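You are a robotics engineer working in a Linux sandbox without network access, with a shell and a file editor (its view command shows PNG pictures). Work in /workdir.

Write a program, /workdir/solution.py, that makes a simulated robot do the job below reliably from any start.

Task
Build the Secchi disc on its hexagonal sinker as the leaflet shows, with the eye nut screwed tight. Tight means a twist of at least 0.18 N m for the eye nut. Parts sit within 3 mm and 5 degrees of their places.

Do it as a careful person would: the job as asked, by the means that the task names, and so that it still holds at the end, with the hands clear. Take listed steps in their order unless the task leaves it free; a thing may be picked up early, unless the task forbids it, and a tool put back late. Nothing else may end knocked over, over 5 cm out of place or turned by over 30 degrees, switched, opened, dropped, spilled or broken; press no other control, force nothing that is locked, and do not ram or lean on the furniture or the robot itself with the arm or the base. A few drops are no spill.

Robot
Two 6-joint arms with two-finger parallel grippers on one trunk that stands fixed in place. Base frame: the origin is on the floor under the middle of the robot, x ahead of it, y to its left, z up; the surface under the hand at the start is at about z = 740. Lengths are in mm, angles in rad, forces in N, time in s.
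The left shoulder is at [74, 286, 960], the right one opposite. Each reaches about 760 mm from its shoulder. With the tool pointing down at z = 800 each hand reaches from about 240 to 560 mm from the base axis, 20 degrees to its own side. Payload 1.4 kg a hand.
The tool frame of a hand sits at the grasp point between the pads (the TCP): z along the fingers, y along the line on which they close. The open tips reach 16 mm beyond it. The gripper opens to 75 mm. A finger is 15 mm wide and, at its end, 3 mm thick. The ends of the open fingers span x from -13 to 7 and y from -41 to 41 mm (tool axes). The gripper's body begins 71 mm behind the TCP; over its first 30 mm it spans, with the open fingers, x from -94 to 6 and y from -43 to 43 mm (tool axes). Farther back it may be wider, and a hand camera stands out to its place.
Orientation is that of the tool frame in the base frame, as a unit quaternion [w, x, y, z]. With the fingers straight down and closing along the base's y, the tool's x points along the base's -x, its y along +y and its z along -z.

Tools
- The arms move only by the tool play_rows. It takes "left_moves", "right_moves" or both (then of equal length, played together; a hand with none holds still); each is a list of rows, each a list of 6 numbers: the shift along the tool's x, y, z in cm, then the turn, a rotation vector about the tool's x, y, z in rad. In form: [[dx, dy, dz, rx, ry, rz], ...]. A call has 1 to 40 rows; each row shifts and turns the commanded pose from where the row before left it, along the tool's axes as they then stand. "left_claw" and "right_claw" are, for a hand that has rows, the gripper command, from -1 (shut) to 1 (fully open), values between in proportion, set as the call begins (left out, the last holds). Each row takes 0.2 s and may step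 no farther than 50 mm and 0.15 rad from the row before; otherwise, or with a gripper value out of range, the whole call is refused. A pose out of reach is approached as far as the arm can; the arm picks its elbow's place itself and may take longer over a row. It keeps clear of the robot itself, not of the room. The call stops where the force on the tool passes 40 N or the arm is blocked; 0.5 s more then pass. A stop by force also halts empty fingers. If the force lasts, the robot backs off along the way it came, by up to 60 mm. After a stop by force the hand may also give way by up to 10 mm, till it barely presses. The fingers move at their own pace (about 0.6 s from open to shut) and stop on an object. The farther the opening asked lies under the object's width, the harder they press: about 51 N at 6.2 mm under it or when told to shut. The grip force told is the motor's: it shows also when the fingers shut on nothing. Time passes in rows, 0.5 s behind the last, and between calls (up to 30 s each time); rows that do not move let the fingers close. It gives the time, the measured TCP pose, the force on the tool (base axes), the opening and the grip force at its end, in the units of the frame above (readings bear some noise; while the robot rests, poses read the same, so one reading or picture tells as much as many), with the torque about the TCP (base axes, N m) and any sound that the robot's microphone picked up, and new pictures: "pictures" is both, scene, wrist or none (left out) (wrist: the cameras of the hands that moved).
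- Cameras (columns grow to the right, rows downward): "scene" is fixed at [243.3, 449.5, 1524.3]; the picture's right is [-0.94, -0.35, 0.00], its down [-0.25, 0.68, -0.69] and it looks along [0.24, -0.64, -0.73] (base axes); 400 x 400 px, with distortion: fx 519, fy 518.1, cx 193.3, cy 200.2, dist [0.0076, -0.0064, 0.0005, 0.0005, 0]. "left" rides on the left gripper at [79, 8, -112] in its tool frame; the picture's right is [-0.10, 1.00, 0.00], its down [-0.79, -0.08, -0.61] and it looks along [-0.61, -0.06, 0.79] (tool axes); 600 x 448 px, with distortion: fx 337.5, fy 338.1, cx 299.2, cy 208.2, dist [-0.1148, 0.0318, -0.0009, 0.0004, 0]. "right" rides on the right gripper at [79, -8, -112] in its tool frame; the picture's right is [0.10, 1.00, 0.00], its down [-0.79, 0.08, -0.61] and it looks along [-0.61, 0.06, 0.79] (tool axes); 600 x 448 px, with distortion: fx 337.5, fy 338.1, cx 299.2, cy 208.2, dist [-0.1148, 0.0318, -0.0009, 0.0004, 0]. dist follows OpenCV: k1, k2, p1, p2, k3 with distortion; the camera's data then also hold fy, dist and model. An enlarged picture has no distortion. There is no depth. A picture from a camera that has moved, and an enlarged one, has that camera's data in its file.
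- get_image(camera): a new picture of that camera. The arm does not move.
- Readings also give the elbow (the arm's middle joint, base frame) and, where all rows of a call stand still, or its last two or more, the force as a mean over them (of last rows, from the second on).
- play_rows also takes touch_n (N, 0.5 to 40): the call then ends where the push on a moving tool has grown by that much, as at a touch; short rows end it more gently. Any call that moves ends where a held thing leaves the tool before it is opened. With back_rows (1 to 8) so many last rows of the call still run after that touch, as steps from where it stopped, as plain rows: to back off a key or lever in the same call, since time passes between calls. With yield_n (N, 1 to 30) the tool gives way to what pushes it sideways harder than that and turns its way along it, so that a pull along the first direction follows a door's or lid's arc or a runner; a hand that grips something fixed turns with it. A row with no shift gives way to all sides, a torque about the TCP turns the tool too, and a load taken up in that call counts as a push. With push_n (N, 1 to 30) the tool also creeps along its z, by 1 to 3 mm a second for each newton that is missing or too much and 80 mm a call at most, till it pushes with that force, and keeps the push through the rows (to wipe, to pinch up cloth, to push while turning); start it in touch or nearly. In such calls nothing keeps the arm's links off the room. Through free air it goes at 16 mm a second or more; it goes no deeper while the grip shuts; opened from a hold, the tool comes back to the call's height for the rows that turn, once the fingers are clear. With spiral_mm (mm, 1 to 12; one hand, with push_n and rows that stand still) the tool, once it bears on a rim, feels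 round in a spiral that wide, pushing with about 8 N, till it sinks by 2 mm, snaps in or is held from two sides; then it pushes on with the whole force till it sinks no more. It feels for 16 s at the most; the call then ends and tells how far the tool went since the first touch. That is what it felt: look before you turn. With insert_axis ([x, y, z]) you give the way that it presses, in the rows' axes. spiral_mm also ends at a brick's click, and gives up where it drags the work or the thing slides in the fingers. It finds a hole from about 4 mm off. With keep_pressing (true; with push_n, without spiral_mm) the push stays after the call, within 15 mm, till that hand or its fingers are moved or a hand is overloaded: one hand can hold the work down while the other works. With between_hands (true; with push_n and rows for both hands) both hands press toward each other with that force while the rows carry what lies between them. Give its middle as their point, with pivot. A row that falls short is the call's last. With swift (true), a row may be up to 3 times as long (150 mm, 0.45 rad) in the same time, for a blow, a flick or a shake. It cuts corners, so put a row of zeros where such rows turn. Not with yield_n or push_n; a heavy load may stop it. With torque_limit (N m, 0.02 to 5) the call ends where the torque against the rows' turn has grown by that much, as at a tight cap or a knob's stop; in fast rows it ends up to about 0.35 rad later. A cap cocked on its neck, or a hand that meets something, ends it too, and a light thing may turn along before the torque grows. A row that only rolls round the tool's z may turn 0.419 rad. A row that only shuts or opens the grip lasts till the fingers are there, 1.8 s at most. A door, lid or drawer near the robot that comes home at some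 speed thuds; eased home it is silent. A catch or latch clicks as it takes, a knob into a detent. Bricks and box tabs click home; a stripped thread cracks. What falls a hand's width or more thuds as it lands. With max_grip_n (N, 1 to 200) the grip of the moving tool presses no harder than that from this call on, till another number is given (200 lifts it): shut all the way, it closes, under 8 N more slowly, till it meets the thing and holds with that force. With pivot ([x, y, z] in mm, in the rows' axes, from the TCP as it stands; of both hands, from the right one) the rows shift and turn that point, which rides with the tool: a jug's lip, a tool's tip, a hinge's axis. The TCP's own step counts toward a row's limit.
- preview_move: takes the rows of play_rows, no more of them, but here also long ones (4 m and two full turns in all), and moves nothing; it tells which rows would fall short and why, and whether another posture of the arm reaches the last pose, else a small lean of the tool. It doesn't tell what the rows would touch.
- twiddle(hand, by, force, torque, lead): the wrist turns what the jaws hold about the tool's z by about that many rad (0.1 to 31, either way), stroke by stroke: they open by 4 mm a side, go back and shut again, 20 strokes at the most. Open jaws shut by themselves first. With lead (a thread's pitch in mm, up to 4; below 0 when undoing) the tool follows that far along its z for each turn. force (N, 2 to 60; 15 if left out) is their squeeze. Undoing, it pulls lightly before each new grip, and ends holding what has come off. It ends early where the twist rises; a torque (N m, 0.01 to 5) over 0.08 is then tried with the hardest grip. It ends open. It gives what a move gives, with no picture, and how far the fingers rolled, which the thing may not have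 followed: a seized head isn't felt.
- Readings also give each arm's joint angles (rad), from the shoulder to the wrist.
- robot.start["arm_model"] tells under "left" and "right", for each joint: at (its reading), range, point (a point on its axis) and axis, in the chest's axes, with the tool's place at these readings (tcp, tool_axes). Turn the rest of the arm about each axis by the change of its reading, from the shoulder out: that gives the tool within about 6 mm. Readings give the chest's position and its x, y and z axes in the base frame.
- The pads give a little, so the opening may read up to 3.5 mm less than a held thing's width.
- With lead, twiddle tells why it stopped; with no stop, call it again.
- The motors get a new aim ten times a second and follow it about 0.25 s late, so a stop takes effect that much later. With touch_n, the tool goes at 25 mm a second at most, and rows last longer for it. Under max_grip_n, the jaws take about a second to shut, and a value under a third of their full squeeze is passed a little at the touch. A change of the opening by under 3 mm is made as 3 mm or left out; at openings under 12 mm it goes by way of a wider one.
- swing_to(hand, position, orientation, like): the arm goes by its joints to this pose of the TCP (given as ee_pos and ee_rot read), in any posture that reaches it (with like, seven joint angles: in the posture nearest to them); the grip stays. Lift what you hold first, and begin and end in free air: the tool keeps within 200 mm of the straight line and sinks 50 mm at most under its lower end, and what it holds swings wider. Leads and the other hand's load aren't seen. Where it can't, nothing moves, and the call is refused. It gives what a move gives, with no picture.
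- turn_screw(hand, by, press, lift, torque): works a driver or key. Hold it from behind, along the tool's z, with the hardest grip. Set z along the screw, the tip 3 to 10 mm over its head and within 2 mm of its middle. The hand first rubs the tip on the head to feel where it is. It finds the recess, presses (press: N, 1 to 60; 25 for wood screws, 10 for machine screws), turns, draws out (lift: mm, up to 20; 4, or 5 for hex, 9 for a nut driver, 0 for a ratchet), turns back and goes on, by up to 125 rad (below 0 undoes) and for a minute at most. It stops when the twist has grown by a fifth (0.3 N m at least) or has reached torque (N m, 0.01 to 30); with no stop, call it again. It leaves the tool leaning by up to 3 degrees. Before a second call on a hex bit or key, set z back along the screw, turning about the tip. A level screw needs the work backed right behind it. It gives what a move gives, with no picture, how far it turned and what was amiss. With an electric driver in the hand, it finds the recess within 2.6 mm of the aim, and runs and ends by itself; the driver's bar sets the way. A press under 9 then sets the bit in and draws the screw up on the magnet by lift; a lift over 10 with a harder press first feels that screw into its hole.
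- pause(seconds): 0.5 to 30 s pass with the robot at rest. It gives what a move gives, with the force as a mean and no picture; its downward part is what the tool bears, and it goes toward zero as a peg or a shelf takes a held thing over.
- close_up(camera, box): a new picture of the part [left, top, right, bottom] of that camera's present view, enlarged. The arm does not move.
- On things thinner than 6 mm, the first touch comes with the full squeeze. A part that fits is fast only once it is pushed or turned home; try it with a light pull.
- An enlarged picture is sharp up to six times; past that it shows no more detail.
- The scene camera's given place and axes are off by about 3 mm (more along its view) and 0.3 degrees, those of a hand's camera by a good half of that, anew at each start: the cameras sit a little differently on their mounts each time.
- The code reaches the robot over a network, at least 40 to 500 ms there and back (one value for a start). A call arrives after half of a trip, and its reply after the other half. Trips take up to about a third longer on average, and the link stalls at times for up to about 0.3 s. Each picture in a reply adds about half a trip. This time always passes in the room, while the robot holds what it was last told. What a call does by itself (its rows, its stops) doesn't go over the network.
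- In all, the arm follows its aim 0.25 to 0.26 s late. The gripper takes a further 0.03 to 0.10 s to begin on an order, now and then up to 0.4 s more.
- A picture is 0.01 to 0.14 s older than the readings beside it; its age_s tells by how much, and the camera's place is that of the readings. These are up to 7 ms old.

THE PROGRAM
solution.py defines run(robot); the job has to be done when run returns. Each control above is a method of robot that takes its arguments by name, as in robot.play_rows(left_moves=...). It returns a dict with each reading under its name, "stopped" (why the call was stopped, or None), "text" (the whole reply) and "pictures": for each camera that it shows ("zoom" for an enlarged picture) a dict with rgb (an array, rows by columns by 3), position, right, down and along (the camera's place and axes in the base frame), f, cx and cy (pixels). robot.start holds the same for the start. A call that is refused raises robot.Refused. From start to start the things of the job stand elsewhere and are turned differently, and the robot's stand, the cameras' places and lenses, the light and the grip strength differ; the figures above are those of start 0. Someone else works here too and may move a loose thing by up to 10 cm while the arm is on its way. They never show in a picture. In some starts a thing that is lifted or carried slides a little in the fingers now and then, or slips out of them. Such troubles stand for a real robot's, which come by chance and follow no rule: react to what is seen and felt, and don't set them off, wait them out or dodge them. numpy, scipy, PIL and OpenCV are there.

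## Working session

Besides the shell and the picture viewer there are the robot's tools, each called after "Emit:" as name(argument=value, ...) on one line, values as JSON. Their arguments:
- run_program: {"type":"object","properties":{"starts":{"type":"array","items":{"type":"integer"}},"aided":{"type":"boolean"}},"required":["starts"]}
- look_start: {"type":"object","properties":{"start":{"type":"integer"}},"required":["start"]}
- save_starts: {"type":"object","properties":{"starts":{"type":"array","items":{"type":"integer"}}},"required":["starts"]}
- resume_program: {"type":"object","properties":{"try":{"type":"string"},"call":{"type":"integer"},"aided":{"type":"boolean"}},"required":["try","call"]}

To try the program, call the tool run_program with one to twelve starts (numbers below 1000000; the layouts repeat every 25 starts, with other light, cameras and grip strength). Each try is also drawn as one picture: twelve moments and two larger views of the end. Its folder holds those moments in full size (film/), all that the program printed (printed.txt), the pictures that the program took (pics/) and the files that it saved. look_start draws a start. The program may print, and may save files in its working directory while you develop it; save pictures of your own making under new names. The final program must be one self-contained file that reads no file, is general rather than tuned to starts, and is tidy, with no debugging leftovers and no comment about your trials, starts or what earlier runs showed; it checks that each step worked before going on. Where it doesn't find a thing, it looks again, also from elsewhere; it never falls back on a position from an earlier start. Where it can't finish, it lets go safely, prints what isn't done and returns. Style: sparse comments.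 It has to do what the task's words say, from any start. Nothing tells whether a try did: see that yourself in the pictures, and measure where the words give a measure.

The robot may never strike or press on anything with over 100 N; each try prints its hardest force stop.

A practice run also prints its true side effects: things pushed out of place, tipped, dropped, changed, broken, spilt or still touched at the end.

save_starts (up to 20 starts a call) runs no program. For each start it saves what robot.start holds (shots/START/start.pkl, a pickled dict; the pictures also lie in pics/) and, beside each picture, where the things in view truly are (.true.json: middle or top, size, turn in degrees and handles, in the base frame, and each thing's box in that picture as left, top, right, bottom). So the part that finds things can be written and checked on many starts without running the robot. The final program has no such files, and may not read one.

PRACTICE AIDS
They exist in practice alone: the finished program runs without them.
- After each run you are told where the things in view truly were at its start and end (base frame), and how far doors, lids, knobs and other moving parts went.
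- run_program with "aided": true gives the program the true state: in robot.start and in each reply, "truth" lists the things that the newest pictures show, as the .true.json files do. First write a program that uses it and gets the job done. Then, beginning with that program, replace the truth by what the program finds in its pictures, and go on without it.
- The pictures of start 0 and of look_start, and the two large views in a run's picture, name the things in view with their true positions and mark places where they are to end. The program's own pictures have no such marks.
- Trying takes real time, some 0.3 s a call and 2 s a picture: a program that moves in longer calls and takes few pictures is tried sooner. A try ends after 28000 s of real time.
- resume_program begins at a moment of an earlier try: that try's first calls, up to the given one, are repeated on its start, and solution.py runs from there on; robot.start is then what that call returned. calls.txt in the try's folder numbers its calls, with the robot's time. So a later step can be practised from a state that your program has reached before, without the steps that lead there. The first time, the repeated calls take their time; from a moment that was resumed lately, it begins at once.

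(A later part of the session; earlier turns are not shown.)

```bash
cd /workdir && cat dev/job.py
```

```text
class Trouble(Exception):
    pass


class OutOfReach(Trouble):
    pass


class Job:
    def __init__(self, robot):
        self.bench = Bench()
        self.plan = Planner(self.bench)
        self.arms = [Arm(robot, 'right'), Arm(robot, 'left')]
        self.arm, self.board_found, self.undoing, self.tight = None, False, False, False

    # Moving

    def park(self):
        if self.arm is not None:
            self.travel(self.arm, *true_pose(self.arm.side, self.arm.home, 0, self.arm.error))
            self.arm = None

    def travel(self, arm, p, R, gap=None):
        if arm is not self.arm:
            self.park()
        self.arm = arm
        if gap is not None and abs(gap - arm.gap) > 3:
            arm.grip(gap)
        free, stops = self.plan.route(arm, p, R)
        log('travel', arm.name, p, round(free, 1), len(stops))  # dbg
        if free < -2:
            raise Trouble('no clear way for the %s hand' % arm.name)
        sag = arm.sag() if self.bench.held is self.bench.disc else 0
        for q in stops:
            if arm.swing([q + sag], rest=1):
                raise Trouble('the %s hand was stopped on its way' % arm.name)

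    def rise(self, height):
        """Goes straight up; what is on the stud is taken right off it."""
        part = self.bench.held
        if part is not None and np.linalg.norm(part.sole()[:2]) < 10:
            height = max(height, STUD_H + 20 - part.sole()[2])
        self.arm.lift(height, 10 if part is self.bench.disc else height)

    def let_go(self):
        part = self.bench.held
        R = tipped(part.R, UP) if part.R[2, 2] > 0.9 else part.R
        part.put(R, part.sole() + part.foot * R[:, 2])
        self.arm.grip(min(75, self.arm.gap + 14))

    # Looking

    def scan(self):
        """Corrects the arm by a picture, notes which parts have gone from their places and looks for missing ones."""
        arm, bench = self.arm, self.bench
        pic = arm.look()
        bench.calibrate(arm, pic)
        view = bench.view(arm, pic)
        for part in bench.loose():
            if part.t is not None and bench.gone(bench.cover(bench.view(arm, pic), part, part.t), part):
                log('gone', part.name, truly(self, part))  # dbg
                part.lose()
        for part in bench.loose():
            if part.t is None and part.last_seen is not None and np.linalg.norm(part.last_seen[:2]) < 70:
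                self.find_on_stud(part)
            for uv in bench.spots(view, part) if part.t is None else ():
                X = bench.surface(view, uv, 8)
                fit = bench.identify(self.zoom(part, X + 8 * UP, 22), part, X)
                log('spot', part.name, X, fit and (round(fit.support, 2), fit.t, fit.R[:, 2]))  # dbg
                if fit is not None and fit.support > SURE:
                    part.put(fit.R, fit.t)
                    break

    def zoom(self, part, X, margin=10):
        view = self.arm.adopt(self.arm.zoom(X, part.size + margin))
        if self.bench.held not in (None, part):
            view.hide(self.bench.held.outline(), 4)
        return self.bench.cover(view, part, X)

    def visit(self, X, swerve=0.0, distance=330.0, arms=None):
        """Looks at X with the hand that gets there best."""
        for arm in arms or sorted(self.arms, key=lambda arm: abs(arm.bearing(X)) - 0.3 * (arm is self.arm)):
            pose = self.plan.vantage(arm, np.array(X, float), swerve * arm.side, distance)
            if pose is not None:
                self.travel(arm, *pose, gap=75)
                return self.scan()

    def find_board(self, pictures):
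        """Lets each arm find the board and learn its own errors from it."""
        for arm in sorted(self.arms, key=lambda arm: abs(arm.read[0][1])):
            arm.find_mount(pictures[arm.name])
            arm.swing([arm.home], gap=75)
        for arm in self.arms[::-1]:
            self.park()
            for x, y, yaw in ((340, 190, 0.2), (300, 60, 0.0), (340, 330, -0.1), (260, 200, 0.4)):
                arm.swing([inverse(arm.side, np.array([x, arm.side * y, 980.0]), tool_rot(-arm.side * yaw))[0]], rest=1)
                pic = arm.look()
                if self.bench.guess_board(arm, pic) and self.bench.calibrate(arm, pic):
                    break
            else:
                arm.swing([arm.home])
                raise Trouble('the board was not found')
            self.arm = arm
            self.scan()
            self.visit([0, 100 * (arm.side > 0), 0], 0.3, 270, [arm])
        self.board_found = True

    def find(self, part):
        """Looks from one place after another until a part is found."""
        places = [(0, -200), (-20, -40), (-130, -120), (0, 110), (-20, -340), (-150, 100), (-170, -300), (-40, 330)]
        if part.last_seen is not None:
            places.insert(0, part.last_seen[:2])
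        for swerve, (x, y) in product((0.0, 0.5, -0.5), places):
            if part.t is None:
                self.visit([x, y, 0], swerve)
        if part.t is None:
            raise OutOfReach('the %s was not found' % part.name)

    def find_on_stud(self, part):
        view = self.zoom(part, (self.bench.top() + STUD_H + part.height) / 2 * UP, 35)
        heights = np.arange(self.bench.top(), STUD_H + 1, 5.0)
        poses = [(R, (z + part.foot) * UP) for R, _ in part.rests(np.array([-50.0, 0, 0])) if R[2, 2] > 0.999 for z in heights]
        fits = [Fit([view], part.edges, R, t, [0.06, 0.06, 0.1, 1, 1, 3], (4, 3, 2, 1.2, 0.7)) for _, R, t, _ in search(view, part.edges, poses, 3)[:4]]
        for fit in sorted(fits, key=lambda fit: -fit.support)[:1]:
            log('on stud', part.name, round(fit.support, 2), fit.t)  # dbg
            if fit.support > GOOD:
                part.put(fit.R, fit.t)

    def measure(self, part):
        """Refits a lying part in an enlarged picture; if it isn't there, it counts as lost."""
        view = self.zoom(part, part.t)
        fit = Fit([view], part.edges, part.R, part.t, [0.06, 0.06, 0.1, 2.5, 2.5, 1.2], (4, 3, 2, 1.2, 0.7, 0.5))
        if fit.support < GOOD:
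            other = self.bench.identify(view, part, self.bench.surface(view, view.project(part.t), 6))
            fit = other if other is not None and other.support > fit.support + 0.08 else fit
        log('measure', part.name, round(fit.support, 2), fit.count, fit.t, fit.R[:, 2], round(np.degrees(yaw_of(fit.R)), 1), truly(self, part, fit))  # dbg
        keep('measure', view, part, fit)  # dbg
        if fit.support < SURE:
            part.lose()
            return False
        part.put(fit.R, fit.t)
        return True

    def measure_held(self):
        """Refits the held part in an enlarged picture."""
        arm, part = self.arm, self.bench.held
        if arm.gap < EMPTY:
            raise Trouble('the %s slipped out' % part.name)
        view, T = self.zoom(part, part.t), np.kron(np.eye(2), arm.R)
        give = 0.1 if part is self.bench.nut else 0.02
        cov = T @ np.diag(np.square([give, 0.08, give, 1.5, 0.6, 1.5])) @ T.T
        fit = first = Fit([view], part.edges, part.R, part.t, cov, (3, 2, 1.2, 0.7, 0.5))
        if fit.support < GOOD:
            poses = [(rot(a * arm.R[:, 1]) @ part.R, part.t) for a in np.arange(-0.75, 0.8, 0.125)]
            for _, R, t, uv in search(view, part.edges, poses, 9)[:4]:
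                t = view.t + view.rays(uv) * ((t - view.t) @ view.R[:, 2])
                other = Fit([view], part.edges, R, t, 3 * cov, (3, 2, 1.2, 0.7, 0.5))
                if other.support > fit.support + 0.04 and other.count > 0.7 * first.count:
                    fit = other
        log('held', part.name, round(fit.support, 2), fit.count, (fit.t - arm.p) @ arm.R, fit.R[:, 2] @ arm.R, arm.gap, fit.t, truly(self, part, fit))  # dbg
        keep('held', view, part, fit, arm)  # dbg
        if fit.support < 0.45:
            raise Trouble('the %s is not in the fingers as it should be' % part.name)
        part.put(fit.R, fit.t, arm)

    # Handling

    def approach(self, part, onward):
        """Hovers over a part that has been measured from there; gives the grasp."""
        measured = False
        for _ in range(6):
            self.find(part)
            g = self.plan.grasp(self.arms, part, onward)
            if g is None:
                part.lose()
                raise OutOfReach('there is no way to take the %s' % part.name)
            log('grasp', part.name, g.arm.name, round(g.merit, 1), g.p, round(wrap(heading(g.R) - g.arm.bearing(g.p)), 2), round(np.arctan2(-g.R[2, 0], -g.R[2, 2]), 2), g.gap)  # dbg
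            if measured and np.linalg.norm(g.p + HOVER * UP - g.arm.p) < 15 and np.linalg.norm(rotvec(g.R @ g.arm.R.T)) < 0.2:
                return g
            self.travel(g.arm, g.p + HOVER * UP, g.R, g.gap)
            self.scan()
            measured = part.t is not None and self.measure(part)
        raise Trouble('the %s keeps moving' % part.name)

    def pick(self, part, onward):
        """Takes a part with a grasp that `onward` rates well."""
        g = self.approach(part, onward)
        arm, planned = g.arm, part.t
        arm.go(g.p + 14 * UP, g.R, step=8, gap=g.gap)
        arm.settle(g.p + 14 * UP, g.R, 2.0, 3.0)
        self.bench.calibrate(arm, arm.look())
        for _ in range(6):
            if not self.measure(part) or np.linalg.norm(part.t - planned) > 6:
                raise Trouble('the %s is not where it was' % part.name)
            p = g.p + (part.t - planned) * [1, 1, 0.5]
            miss = arm.miss(p, g.R, FINGER_CORNER) @ rz(heading(g.R))
            log('miss', miss, arm.force)  # dbg
            if (np.abs(miss) < [1.7, 2.5, 1.7]).all():
                break
            arm.settle(p + 4 * UP, g.R, 1.0, 1.8)
            arm.lower(p, g.R, 3)
        else:
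            raise Trouble('the fingers do not get to the %s' % part.name)
        arm.grip(0, part.force)
        log('gap', arm.gap, arm.reply[arm.name + '_gripper_force'], arm.p - p, arm.force)  # dbg
        if not -5 < arm.gap - g.width < 3:
            arm.grip(g.gap)
            raise Trouble('the fingers missed the %s' % part.name)
        part.put(part.R, part.t, arm)
        part.steady = False
        self.rise(HOVER)
        self.measure_held()

    def set_aside(self):
        arm, part = self.arm, self.bench.held
        for _ in range(3):
            pose = self.plan.spot(arm, part)
            if pose is None:
                raise Trouble('there is no free place for the %s' % part.name)
            self.travel(arm, pose[0] + 30 * UP, pose[1])
            self.scan()
            if self.bench.room(part.outline() - 20 * UP).min() > 5:
                break
        arm.settle(pose[0] + 12 * UP, pose[1], 3, 4)
        arm.lower(*pose, 5)
        log('aside', part.name, part.t, part.R[:, 2], arm.p - pose[0], truly(self, part))  # dbg
        self.let_go()
        self.rise(HOVER)
        self.scan()
        if part.t is not None:
            self.measure(part)

    def move_aside(self, part):
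        """Moves a part out of the way; the nut is stood up, or else laid so that it can be."""
        def onward(arm, R, hold, gap):
            tilt = standing_tilt(part, R, hold) if part is self.bench.nut else 0.0
            return -30.0 if tilt is None else -30 * tilt
        self.pick(part, onward)
        self.set_aside()

    def pose_for(self, X, R):
        """The tool's pose, near the axes R, that holds the part upright with the mouth of its hole at X."""
        part = self.bench.held
        Rh, th = part.pose
        R = tipped(R, Rh[:, 2])
        if part is self.bench.disc:
            R = rz(-wrap(2 * yaw_of(R @ Rh)) / 2) @ R
        return X - R @ part.mouth(), R

    def aim_at_stud(self, xy, R):
        """Holds the part's mouth just over the stud."""
        arm, part = self.arm, self.bench.held
        for _ in range(3):
            arm.settle(*self.pose_for(np.r_[xy, STUD_H + 3.5], R), 0.6, 1.5, part.mouth())
            self.bench.calibrate(arm, arm.look())
            self.measure_held()
            if np.linalg.norm(part.sole()[:2] - xy) < 1.0 and part.R[2, 2] > np.cos(0.03):
                break

    def thread(self):
        """Puts the held part over the stud and lowers it as far as it goes; each miss tells where the stud is not."""
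        arm, part, bench = self.arm, self.bench.held, self.bench
        _, R = self.plan.at_stud(arm, part, arm.R, part.pose, arm.gap + 14)
        if R is None:
            raise Trouble('the %s cannot be brought to the stud as it is held' % part.name)
        self.travel(arm, *self.pose_for((STUD_H + (30 if part is bench.disc else 18)) * UP, R))
        bench.calibrate(arm, arm.look())
        self.measure_held()
        places = np.mgrid[-6:6.1:0.5, -5:5.1:0.5].reshape(2, -1).T
        odds = np.exp(-0.5 * np.square(places / [2.3, 1.4]).sum(1))
        places = places @ rz(heading(R))[:2, :2].T
        entered = STUD_H - (2.3 if part is bench.nut else 4.5)

        def near(xy):
            return np.exp(-0.5 * (np.linalg.norm(places - xy, axis=1) / 1.3) ** 3)
        for _ in range(12):
            xy = max(places, key=lambda xy: near(xy) @ odds)
            self.aim_at_stud(xy, R)
            above, start = arm.aim, part.sole()[:2]
            arm.lower(*self.pose_for(np.r_[xy, STUD_H - 7], R), 2.5, part.mouth())
            self.measure_held()
            log('try', xy, start, part.sole())  # dbg
            if part.sole()[2] < entered:
                break
            odds *= (1 - 0.55 * near((start + xy) / 2)) * (1 - 0.7 * near(part.sole()[:2]))
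            arm.send([(above[0] + 4 * UP, above[1])], step=4)
        else:
            raise Trouble('the %s does not find the stud' % part.name)
        if part is not bench.nut:
            arm.lower(*self.pose_for(np.r_[part.sole()[:2], bench.top() + 0.5], R), 7, part.mouth())
        self.let_go()
        self.rise(max(HOVER, STUD_H + 30 - arm.p[2]))

    def inspect(self, part):
        """Measures a part that should sit on the stud; tells whether it does."""
        self.visit(part.t, 0.0, 320 if part is self.bench.disc else 240)
        return part.t is not None and self.measure(part) and self.bench.seated(part)

    def rehearse(self, part, onward):
        """Corrects the empty arm where it will thread a part that hides the board from its camera."""
        g = self.plan.grasp(self.arms, part, onward)
        R = g and self.plan.at_stud(g.arm, part, g.R, hold_of(part, g), g.gap)[1]
        if R is not None:
            p = STUD_H * UP - R @ g.R.T @ (part.sole() - g.p)
            for height in (60, 15):
                self.travel(g.arm, p + height * UP, R, 75)
                self.scan()

    def mount(self, part):
        bench = self.bench

        def onward(arm, R, hold, gap):
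            return max(-60, self.plan.at_stud(arm, part, R, hold, gap)[0])
        if not bench.seated(part):
            if part is bench.disc:
                self.rehearse(part, onward)
            self.pick(part, onward)
            self.thread()
            if not self.inspect(part):
                raise Trouble('the %s does not sit on the stud' % part.name)
        part.put(tipped(part.R, UP), (part.t[2] if part is bench.nut else bench.top() + part.foot) * UP)
        part.steady = True
        bench.stack.append(part)

    # Screwing

    def stroke(self, eye, yaw, last, lean):
        """Turns the nut on with a light grip, which gives way at the stop, and from there in small steps with a growing one."""
        arm, force = self.arm, 12
        arm.grip(0, force)
        log('stroke', arm.gap, arm.twist, truly(self, self.bench.nut))  # dbg
        while arm.twist < TIGHT:
            if arm.gap < EMPTY:
                raise Trouble('the fingers missed the eye nut')
            if yaw < last + 0.01:
                return False
            resists = arm.gap > 10 or arm.twist > 0.25
            force = max(force + 5, 22) if resists else 12
            yaw = max(yaw - (0.03 if resists else 0.35), last)
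            stopped = arm.nudge(*wrench_pose(eye, yaw, lean), 0.6 if resists else 1.0, turn=0.08, gap=0, max_grip_n=min(force, 50), rest=2 * resists)
            log('turn', round(yaw, 2), force, arm.twist, arm.gap, arm.force, arm.p - wrench_pose(eye, yaw, lean)[0])  # dbg
            if stopped:
                raise Trouble('the hand was stopped while it turned the eye nut')
        return True

    def screw(self):
        bench, nut = self.bench, self.bench.nut
        sweeps = {arm: self.plan.sweep(arm, nut.t) for arm in self.arms}
        arm = max(self.arms, key=lambda arm: sweeps[arm][0] + 0.25 * (arm is self.arm))
        _, lean, first, last = sweeps[arm]
        log('sweep', arm.name, np.array(sweeps[arm]))  # dbg
        yaw, eye = (first + last) / 2, nut.t.copy()
        self.travel(arm, *wrench_pose(eye + HOVER * UP, yaw, lean), gap=WRENCH_GAP)
        bench.calibrate(arm, arm.look())
        arm.go(*wrench_pose(eye, yaw, lean), step=10)
        for count in range(24):
            arm.send([arm.reading_for(*wrench_pose(eye, a, lean)) for a in np.linspace(yaw, first, 20)[1:]], turn=0.13)
            if count % 4 == 0:
                bench.calibrate(arm, arm.look(), 0.05)
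            arm.settle(*wrench_pose(eye, first, lean), 1.5, 2.0, tries=6)
            try:
                tight = self.stroke(eye, first, last, lean)
            finally:
                arm.grip(WRENCH_GAP)
            yaw, eye[2] = last, max(eye[2] - 0.6, bench.top() + nut.foot)
            nut.put(rz(heading(arm.R)), eye.copy())
            if tight:
                break
        self.rise(HOVER)
        return tight

    def fasten(self):
        """Screws the nut on and checks that it stopped on the collar."""
        bench, nut = self.bench, self.bench.nut
        try:
            tight = self.screw()
        except Trouble:
            nut.lose()
            raise
        finally:
            bench.stack.remove(nut)
        if not self.inspect(nut):
            raise Trouble('the eye nut is not on the stud')
        self.mount(nut)
        if not tight or nut.sole()[2] > bench.top() + 2.5:
            raise Trouble('the eye nut is not tight on the collar')
        self.tight = True

    # The whole job

    def step(self):
        bench = self.bench
        if bench.held is not None:
            return self.set_aside()
        if bench.nut in bench.stack:
            return self.fasten()
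        if self.undoing and bench.disc in bench.stack:
            return self.move_aside(bench.stack.pop())
        self.undoing = False
        for part in bench.loose() if bench.disc not in bench.stack else ():
            self.find(part)
        part = bench.next_part()
        self.find(part)
        if part is bench.nut and not part.stands():
            return self.move_aside(part)
        if part is bench.disc:
            for other in bench.loose():
                if other is not part and np.linalg.norm(other.t[:2]) < COVERED:
                    return self.move_aside(other)
        self.mount(part)

    def back_off(self):
        if self.arm is not None:
            self.rise(30)
            if self.bench.held is not None and self.arm.gap < EMPTY:
                self.bench.held.lose()

    def work(self, robot):
        misses = 0
        for _ in range(40):
            try:
                if not self.board_found:
                    self.find_board(robot.start['pictures'])
                checkpoint(self)  # dbg
                self.step()
                misses = 0
            except (Trouble, robot.Refused) as trouble:
                print('Trying again:', trouble)
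                misses = misses + 1 if isinstance(trouble, OutOfReach) else 0
                self.undoing = misses == 2
                self.back_off()
            if self.tight or misses > 3:
                break

    def finish(self):
        """Leaves the hands empty and clear."""
        if self.bench.held is not None:
            try:
                self.set_aside()
            except Trouble:
                self.back_off()
        if self.bench.held is not None:
            self.arm.lower(np.r_[self.arm.p[:2], TABLE], self.arm.R, 8)
            self.let_go()
            self.rise(HOVER)
        self.park()


def run(robot):
    job = Job(robot)
    resume(job)  # dbg
    try:
        job.work(robot)
        job.finish()
    except (Trouble, robot.Refused) as trouble:
        print('The hands are not clear:', trouble)
    missing = [part.name for part in job.bench.parts if part not in job.bench.stack]
    if missing:
        print('Not done: not on the sinker:', ', '.join(missing))
    print('The Secchi disc is built and its eye nut is tight.' if job.tight else 'Not done: the eye nut is not tight.')
```

```bash
cd /workdir && cat dev/arm.py dev/bench.py
```

```text
# What the motors don't tell: joint offsets, tilt and height of the arm's foot, give under weight, play in the first joint,
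# link lengths, the hand's seat on the wrist, four errors that pass as the arm moves, and the board's place and turn.
ERROR_SIZE = np.r_[0.002, 0.025, 0.025, 0.04, 0.05, 0.03, 0.012, 0.012, 6, 0.002, 0.004, 0.012, 0.012, 0.0007,
                   1.5, 1.5, 0.004, 0.004, 0.004, 1.5, 1.5, 1.5, 0.0015, 0.6, 0.6, 0.5, 30, 30, 0.06]
BOARD = slice(26, 29)
PLAY = 0.0017
VIEW_NOISE = np.array([0.002, 0.002, 0.002, 0.2, 0.2, 0.2])
STILL = [0.0] * 6
EMPTY = 4.5  # fingers that shut further than this hold nothing


def true_pose(side, q, play, error):
    """The tool's pose in the board's axes."""
    p, R, points, axes = forward(side, q)
    centres = ((points[1] + points[2]) / 2, (points[2] + points[3]) / 2, points[4], p - 30 * R[:, 0] - 95 * R[:, 2])
    moments = np.array([1.2, 1.0, 0.85, 0.65])[:, None] * centres
    q = q + error[:6]
    q[0] += error[22] - play * (PLAY + error[13])
    for j in range(1, 5):
        arm = moments[j - 1:].sum(0) - (3.7, 2.5, 1.5, 0.65)[j - 1] * points[j]
        q[j] += error[8 + j] * 0.00981 * (axes[j, 1] * arm[0] - axes[j, 0] * arm[1])
    p, R, points, _ = forward(side, q)
    p = p + error[14] * (points[2] - points[1]) / UPPER + error[15] * (points[3] - points[2]) / FORE + R @ error[19:22]
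    tilt, (x, y, turn) = rot([error[6], error[7], 0]), error[BOARD]
    p = points[0] + tilt @ (p - points[0]) + error[23:26] - [x, y, BOARD_TOP - error[8]]
    return rz(-turn) @ p, rz(-turn) @ tilt @ R @ rot(error[16:19])


class Arm:
    """One arm. Its poses are true ones: what the motors read, corrected by what its camera has seen."""

    def __init__(self, robot, name):
        self.robot, self.name, self.side = robot, name, 1 if name == 'left' else -1
        self.error, self.cov = np.zeros(len(ERROR_SIZE)), np.diag(ERROR_SIZE ** 2)
        self.q, self.play, self.mount = None, 0.0, np.zeros(3)
        self.note(robot.start)
        self.aim, self.home = self.read, inverse(self.side, np.array([250, 430 * self.side, 980.0]), DOWN)[0]

    def note(self, reply):
        w, x, y, z = reply[self.name + '_ee_rot']
        self.read = np.array(reply[self.name + '_ee_pos'], float), Rot.from_quat([x, y, z, w]).as_matrix()
        q = inverse(self.side, *self.read)[0]
        joints = np.delete(reply[self.name + '_joint angles'], 2)
        if np.abs(q - joints).max() > 0.02:
            q = joints
        if self.q is not None:
            keep = np.ones(len(ERROR_SIZE))
            keep[22], keep[23:26] = np.exp(-abs(q[0] - self.q[0]) / 0.01), np.exp(-np.linalg.norm(q - self.q) / 0.8)
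            self.error = self.error * keep
            self.cov = self.cov * np.outer(keep, keep) + np.diag((1 - keep ** 2) * ERROR_SIZE ** 2)
            self.play = self.play_at(q)
        self.q, self.reply = q, reply
        self.gap = float(reply[self.name + '_finger_gap'])
        self.twist = float(reply[self.name + '_ft_torque'][2])
        self.force = np.array(reply[self.name + '_force'], float)  # dbg
        self.p, self.R = true_pose(self.side, self.q, self.play, self.error)

    def play_at(self, q):
        return float(np.clip(self.play + (q[0] - self.q[0]) / PLAY, -1, 1))

    def to_base(self, p, R):
        x, y, turn = self.error[BOARD]
        return rz(turn) @ p + [x, y, BOARD_TOP], rz(turn) @ R

    def reading_for(self, p, R, rounds=4):
        """The pose that the motors read when the hand truly stands at (p, R)."""
        rp, rR = p, R = self.to_base(p, R)
        for _ in range(rounds):
            q = inverse(self.side, rp, rR)[0]
            fp, fR = forward(self.side, q)[:2]
            tp, tR = self.to_base(*true_pose(self.side, q, self.play_at(q), self.error))
            rp, rR = p + fp - tp, R @ tR.T @ fR
        return rp, rR

    def send(self, aims, step=25.0, turn=0.1, gap=None, rest=0, **options):
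        """Plays straight lines through these motor poses; returns why it was stopped, if it was."""
        rows, (p0, R0) = [], self.aim
        for p, R in aims:
            v = rotvec(R0.T @ R)
            n = int(max(1, np.ceil(np.linalg.norm(p - p0) / step), np.ceil(np.linalg.norm(v) / turn)))
            rows += [np.r_[(p - p0) @ R0 @ rot(v * i / n) / (10 * n), v / n].tolist() for i in range(n)]
            p0, R0 = p, R
        rows += [STILL] * rest
        if gap is not None:
            options[self.name + '_claw'] = float(np.clip(gap / 37.5 - 1, -1, 1))
        for i in range(0, len(rows), 40):
            self.note(self.robot.play_rows(**{self.name + '_moves': rows[i:i + 40]}, **options))
            if self.reply['stopped']:
                self.aim = self.read
                return self.reply['stopped']
        astray = np.linalg.norm(p0 - self.read[0]) > 30 or np.linalg.norm(rotvec(R0.T @ self.read[1])) > 0.15
        self.aim = self.read if astray else (p0, R0)
        return None

    def go(self, p, R=None, **options):
        return self.send([self.reading_for(p, self.R if R is None else R)], **options)

    def swing(self, stops, **options):
        """Goes through these joint angles, each joint at an even pace."""
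        aims, q0 = [], inverse(self.side, *self.aim)[0]
        for q in stops:
            n = int(np.ceil(np.abs(q - q0).max() / 0.06)) + 1
            aims += [forward(self.side, q0 + (q - q0) * (i + 1) / n)[:2] for i in range(n)]
            q0 = q
        return self.send(aims, step=45, turn=0.14, **options)

    def joints_for(self, p, R):
        return inverse(self.side, *self.reading_for(p, R))[0]

    def nudge(self, p, R, gain=1.0, **options):
        """Moves by what the hand lacks of (p, R), so that sag and friction are made up for."""
        rp, rR = self.reading_for(p, R)
        shift, turn = gain * (rp - self.read[0]), np.min(gain) * rotvec(rR @ self.read[1].T)
        return self.send([(self.aim[0] + shift, rot(turn) @ self.aim[1])], **options)

    def miss(self, p, R, point):
        """What a point of the tool lacks of its place at the pose (p, R)."""
        return p + R @ point - self.p - self.R @ point

    def settle(self, p, R, across, height, point=FINGER_CORNER, tries=10):
        """Nudges until a point of the tool is this close to its place."""
        for _ in range(tries):
            x, y, z = self.miss(p, R, point)
            if (np.hypot(x, y) < across and abs(z) < height) or self.nudge(p, R, 0.75, step=8):
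                break

    def lower(self, p, R, step, point=FINGER_CORNER):
        """Comes straight down on a pose in shrinking steps; stops where the hand sinks no more."""
        idle, above = 0.0, -self.miss(p, R, point)[2]
        while above > 0.7 and idle < 13 and self.gap > EMPTY:
            down, sideways = np.clip(0.7 * above, 1.3 + 0.15 * idle, step), 0.6 * (idle < 8)
            if self.nudge(p + (above - down) * UP, R, (sideways, sideways, 1), step=4):
                break
            expected, above = above - down, -self.miss(p, R, point)[2]
            idle = max(0.0, idle + above - expected)
            log('down', self.p + self.R @ point, self.aim[0] - self.read[0], self.force, round(idle, 1), self.gap)  # dbg

    def lift(self, height, step):
        """Goes straight up, however the arm sags under a load."""
        p, R = self.p + height * UP, self.R
        for _ in range(int(height / step) + 5):
            if self.p[2] > p[2] - 6 or self.nudge(np.r_[p[:2], min(self.p[2] + step, p[2])], R, step=6):
                break

    def sag(self):
        """How far the joints lag behind their aims."""
        return inverse(self.side, *self.aim)[0] - self.q

    def bearing(self, X):
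        """The heading from the arm's foot to X."""
        x, y, _ = self.to_base(np.asarray(X, float), DOWN)[0] - [60, 300 * self.side, 0]
        return np.arctan2(y, x) - self.error[BOARD][2]

    def grip(self, gap, force=200):
        return self.send([], gap=gap, rest=2, max_grip_n=force)

    def adopt(self, pic):
        """Gives a picture of this hand's camera the hand's true pose, and masks the hand in it."""
        view = View(pic)
        p, R = self.read
        view.R, view.t = self.R @ R.T @ view.R, self.p + self.R @ ((view.t - p) @ R + self.mount)
        for hull in hand_hulls(self.gap):
            view.hide(hull @ self.R.T + self.p, 2)
        return view

    def look(self):
        return self.robot.get_image(camera=self.name)['pictures'][self.name]

    def zoom(self, X, radius):
        """An enlarged picture of the ball round X."""
        X, size = (X - self.p) @ self.R, np.array([self.lens.w, self.lens.h])
        half = np.clip(radius * self.lens.scale(X) / self.lens.h, 1 / 12, 1 / 2) * size
        centre = np.clip(self.lens.project(X), half, size - half)
        box = [int(round(k)) for k in np.r_[centre - half, centre + half]]
        return self.robot.close_up(camera=self.name, box=box)['pictures']['zoom']

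    def find_mount(self, pic):
        """Measures where the camera sits by the fingers that it sees."""
        self.mount = np.zeros(3)
        view = self.adopt(pic)
        view.R, view.t = self.R.T @ view.R, (view.t - self.p) @ self.R
        view.hidden[:] = 0
        fit = Fit([view], lambda eye: finger_edges(self.gap), np.eye(3), np.zeros(3), [1e-5] * 3 + [1.5] * 3, (4, 3, 2, 1, 1))
        if fit.support > 0.45:
            self.mount = -fit.t
        view.t = view.t + self.mount
        self.lens = view
        log('mount', self.name, self.mount, round(fit.support, 2))  # dbg

    def doubt(self, slid=0.0):
        """How the board seems to turn and shift for each error, the covariance of that, and the errors' own."""
        A = np.zeros((6, len(ERROR_SIZE)))
        for i, h in enumerate(0.02 * ERROR_SIZE):
            p, R = true_pose(self.side, self.q, self.play, self.error + h * np.eye(len(ERROR_SIZE))[i])
            back = self.R @ R.T
            A[:, i] = np.r_[rotvec(back), self.p - back @ p] / h
        cov = self.cov.copy()
        cov[BOARD, BOARD] += np.diag(np.square(slid * ERROR_SIZE[BOARD]))
        S = A @ cov @ A.T
        return A, S + np.diag(VIEW_NOISE ** 2 + 0.002 * np.diag(S)), cov

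    def learn(self, fit, A, S, cov):
        K = cov @ A.T @ np.linalg.inv(S)
        self.cov = cov - K @ (S - fit.cov) @ K.T
        self.correct(self.error + K @ fit.x)

    def correct(self, error):
        self.error = error
        self.p, self.R = true_pose(self.side, self.q, self.play, error)


COVERED = 135.0  # a part nearer to the stud than this can't be taken once the disc is on
SURE, GOOD = 0.6, 0.75  # shares of a shape that lie on edges
TIGHT = 0.5  # N m as read, which takes in the joints' friction


def green_votes(view, step):
    """Rays on a grid over the picture, each with +1 where it meets green and -1 elsewhere."""
    v, u = np.mgrid[3:view.h:step, 3:view.w:step].reshape(2, -1)
    r, g, _ = view.smooth[v, u].T
    rays = view.rays(np.stack([u, v], 1))
    keep = (view.hidden[v, u] == 0) & (rays[:, 2] < -0.2)
    return rays[keep], np.where(g - r > 0.17 * (g + 15), 1.0, -1.0)[keep]


class Bench:
    """What is where: the loose parts, and the stack on the sinker."""

    def __init__(self):
        self.cushions = [Ring('cushion', 17.0, 8.0, RED, 20) for _ in range(2)]
        self.disc, self.collar, self.nut = Disc(), Ring('collar', 15.0, 9.0, YELLOW, 30), Nut()
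        self.disc.put(np.eye(3), STAND_AT + (STAND_H + Disc.foot) * UP)
        self.parts = [self.disc, *self.cushions, self.collar, self.nut]
        self.stack = []

    @property
    def held(self):
        return next((part for part in self.parts if part.hand is not None), None)

    def top(self):
        return HEX_H + sum(part.height for part in self.stack if part is not self.nut)

    def loose(self):
        return [part for part in self.parts if part not in self.stack and part is not self.held]

    def next_part(self):
        rest = [part for part in (*self.cushions, self.collar, self.nut) if part not in self.stack]
        if len(self.stack) == 1:
            return self.disc
        return min(rest[:-2], key=lambda part: np.inf if part.t is None else np.linalg.norm(part.t[:2]), default=rest[0])

    def seated(self, part):
        """Whether a part sits on top of the stack; the nut may be anywhere on its thread."""
        if part.t is None or part.hand is not None:
            return False
        x, y, z = part.sole() - self.top() * UP
        if part is self.nut and part.steady:
            return np.hypot(x, y) < 10 and z > -10
        turn = wrap(2 * yaw_of(part.R)) / 2 if part is self.disc else 0
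        return np.hypot(x, y) < 3 and -3 < z < (11 if part is self.nut else 3) and part.R[2, 2] > np.cos(0.12) and abs(turn) < 0.05

    def room(self, P, but=None):
        """The distance from these points to all but the table and the board."""
        others = [part.distance(P) for part in self.parts if part.t is not None and part not in (but, self.held)]
        return np.min([fixture_depth(P)] + others, 0)

    def landmarks(self, eye):
        """The edges of all that has a fixed place on the board."""
        disc, rings = self.disc, [part for part in self.stack if isinstance(part, Ring)]
        E = [board_edges(eye), sinker_edges(eye)] + [stud_edges(eye, self.top())] * (self.nut not in self.stack)
        E = np.concatenate(E + [ring.placed_edges(eye)[::2] for ring in rings])
        if disc.t is not None:
            E = E[disc.crossing(eye, E[:, :3] - eye) > 1]
            E = np.r_[E, disc.placed_edges(eye)] if disc.steady else E
        for ring in rings:
            E = E[unhidden(E[:, :3], eye, ring.distance)]
        return E

    def green_depth(self, eye, rays):
        """How far inside the board's open green each ray lands."""
        def level(z):
            return eye + rays * ((z - eye[..., 2:]) / np.minimum(rays[..., 2:], -1e-3))
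        depth = np.minimum(-off_board(level(-2)), np.linalg.norm(level(9)[..., :2], axis=-1) - 38)
        if self.disc.t is None:
            return depth
        return np.minimum(depth, np.linalg.norm((level(self.disc.t[2] + Disc.face) - self.disc.t)[..., :2], axis=-1) - Disc.r)

    def guess_board(self, arm, pic):
        """Lays the board on the green in a picture, wherever and however turned that is."""
        view = arm.adopt(pic)
        rays, vote = green_votes(view, 14)
        if (vote > 0).sum() < 25:
            return False
        hits = view.t - rays[vote > 0] * (view.t[2] / rays[vote > 0, 2:])
        shifts = np.median(hits, 0) + np.mgrid[-240:241:20, -240:241:20, 0:1].reshape(3, -1).T
        found = []
        for turn in np.radians(np.arange(-80, 81, 8)):
            merit = np.tanh(self.green_depth(((view.t - shifts) @ rz(turn))[:, None], rays @ rz(turn)) / 15) @ vote
            found.append((merit.max(), turn, *shifts[merit.argmax()]))
        _, turn, *shift = max(found)
        arm.correct(np.r_[arm.error[:BOARD.start], arm.to_base(np.array(shift), np.eye(3))[0][:2], arm.error[BOARD][2] + turn])
        return True

    def rough_fit(self, view, S):
        """The turn and shift, of covariance S, that lay the board on the green in a picture."""
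        rays, vote = green_votes(view, 7)
        L = np.linalg.cholesky(S)

        def cost(z, soft):
            x = L @ z
            R = rot(x[:3])
            return z @ z - 0.25 * soft ** -0.5 * vote @ np.tanh(self.green_depth((view.t - x[3:]) @ R, rays @ R) / soft)
        z = np.zeros(6)
        for soft in (15, 4):
            z = minimize(cost, z, args=(soft,), method='L-BFGS-B', options=dict(eps=1e-3, maxiter=40)).x
        return L @ z

    def calibrate(self, arm, pic, slid=0.0):
        """Corrects the arm's pose by the board's edges in a picture of its camera; tells if they were found."""
        view, best = self.view(arm, pic), None
        for rough, slid, gain in ((False, slid, 0), (True, slid, 0.05), (True, 1.0, 0.15)):
            A, S, cov = arm.doubt(slid)
            if rough or np.sqrt(np.diag(S))[3:].max() < 4:
                reaches, start = ((9, 7, 5), self.rough_fit(view, S)) if rough else ((), None)
                fit = Fit([view], self.landmarks, np.eye(3), np.zeros(3), S, reaches + (4, 3, 2, 1.5, 1), start)
                log('cal', arm.name, int(rough), slid, np.degrees(fit.x[:3]), fit.x[3:], np.sqrt(np.diag(S))[3:], round(fit.support, 2), fit.count)  # dbg
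                if best is None or fit.support > best[0].support + gain:
                    best = fit, A, S, cov
                if best[0].support > SURE or fit.count < 100:
                    break
        keep('cal', view, None, best[0])  # dbg
        if best[0].support < 0.4 or best[0].count < 40:
            return False
        arm.learn(*best)
        return True

    def view(self, arm, pic):
        view = arm.adopt(pic)
        if self.held is not None:
            view.hide(self.held.outline(), 4)
        return view

    def signs(self, view, part):
        """Where the picture looks like this part, apart from what other things account for."""
        signs = part.signs(view).astype(np.uint8)
        known = [drum(SOCKET_R + 2, -1, SOCKET_H), drum(HEX_R + 2, 0, HEX_H + 1), drum(STUD_R + 2, 0, STUD_H + 2)]
        known += [other.outline() for other in self.parts if other.t is not None and other not in (part, self.disc)]
        if part is self.nut:
            known.append(drum(STAND_R + 3, 0, PIN_H) + STAND_AT)
            if self.disc.t is not None:
                known.append(drum(Disc.hub + 2, Disc.face, Disc.height - Disc.foot) @ self.disc.R.T + self.disc.t)
            E = self.landmarks(view.t)
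            for P, T in zip(E[:, :3], E[:, 3:6]):
                if view.sees(P, -20):
                    ends = np.rint(view.project([P - 22 * T, P + 22 * T])).astype(int)
                    cv2.line(signs, tuple(ends[0]), tuple(ends[1]), 0, int(5 + 5 * view.scale(P)))
        for X in known:
            view.hide(X, 3, signs, 0)
        return signs * (cv2.dilate(view.hidden, np.ones((7, 7))) == 0)

    def surface(self, view, uv, lift):
        """The point of the disc, board or table under what is seen at uv, `lift` mm above it."""
        ray = view.rays(uv)
        k = np.inf if self.disc.t is None or self.disc is self.held else self.disc.crossing(view.t - lift * UP, ray)
        if k < np.inf:
            return view.t + k * ray - (lift - 2) * UP
        X = view.on_level(uv, lift)
        return view.on_level(uv, lift + (TABLE if off_board(X) > 0 else 0)) - lift * UP

    def spots(self, view, part):
        """The likeliest pixels of a part in a picture."""
        grid = np.mgrid[-330:WALL_X - 30:2, -520:460:2, 4:5][..., 0].transpose(1, 2, 0)
        uv = view.project(grid)
        level = sample(self.signs(view, part).astype(np.float32), uv) * view.sees(grid) * (backdrop_depth(grid) > 10)
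        level = cv2.GaussianBlur(level, (0, 0), part.size / 5)
        peaks = np.argwhere((level == cv2.dilate(level, np.ones((21, 21)))) & (level > 0.1))
        return [uv[i, j] for i, j in sorted(peaks, key=lambda ij: -level[tuple(ij)])[:3]]

    def gone(self, view, part):
        """Whether the picture shows a part's place without the part."""
        X = part.t + 0.7 * (part.outline() - part.t)
        if not view.sees(X).all():
            return False
        inside = np.zeros_like(view.hidden)
        view.hide(X, 0, inside)
        return part.signs(view)[inside > 0].mean() < 0.08

    def cover(self, view, part, X):
        """Masks what stands between the camera and a part at X."""
        disc = self.disc
        if part is not disc and disc.t is not None and (X - disc.t) @ disc.R[:, 2] < Disc.face - 3:
            view.hide(disc.outline(), 2)
        if np.linalg.norm(view.t[:2] - X[:2]) > np.linalg.norm(view.t[:2]) + 20:
            for hull in (drum(SOCKET_R - 2, 0, SOCKET_H), drum(HEX_R, 0, HEX_H), drum(STUD_R, 0, STUD_H)):
                view.hide(hull)
        return view

    def identify(self, view, part, X):
        """Looks for a part round the point X of the surface; gives the best fit, if any."""
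        fits = []
        for _, R, t, uv in search(view, part.edges, part.rests(X), max(16, 0.4 * part.size))[:4]:
            fits.append(Fit([view], part.edges, R, view.on_level(uv, t[2]), [0.1, 0.1, 0.1, 3, 3, 2.5], (3, 2, 1.5, 1, 0.7)))
        return max(fits, key=lambda fit: fit.support, default=None)
```

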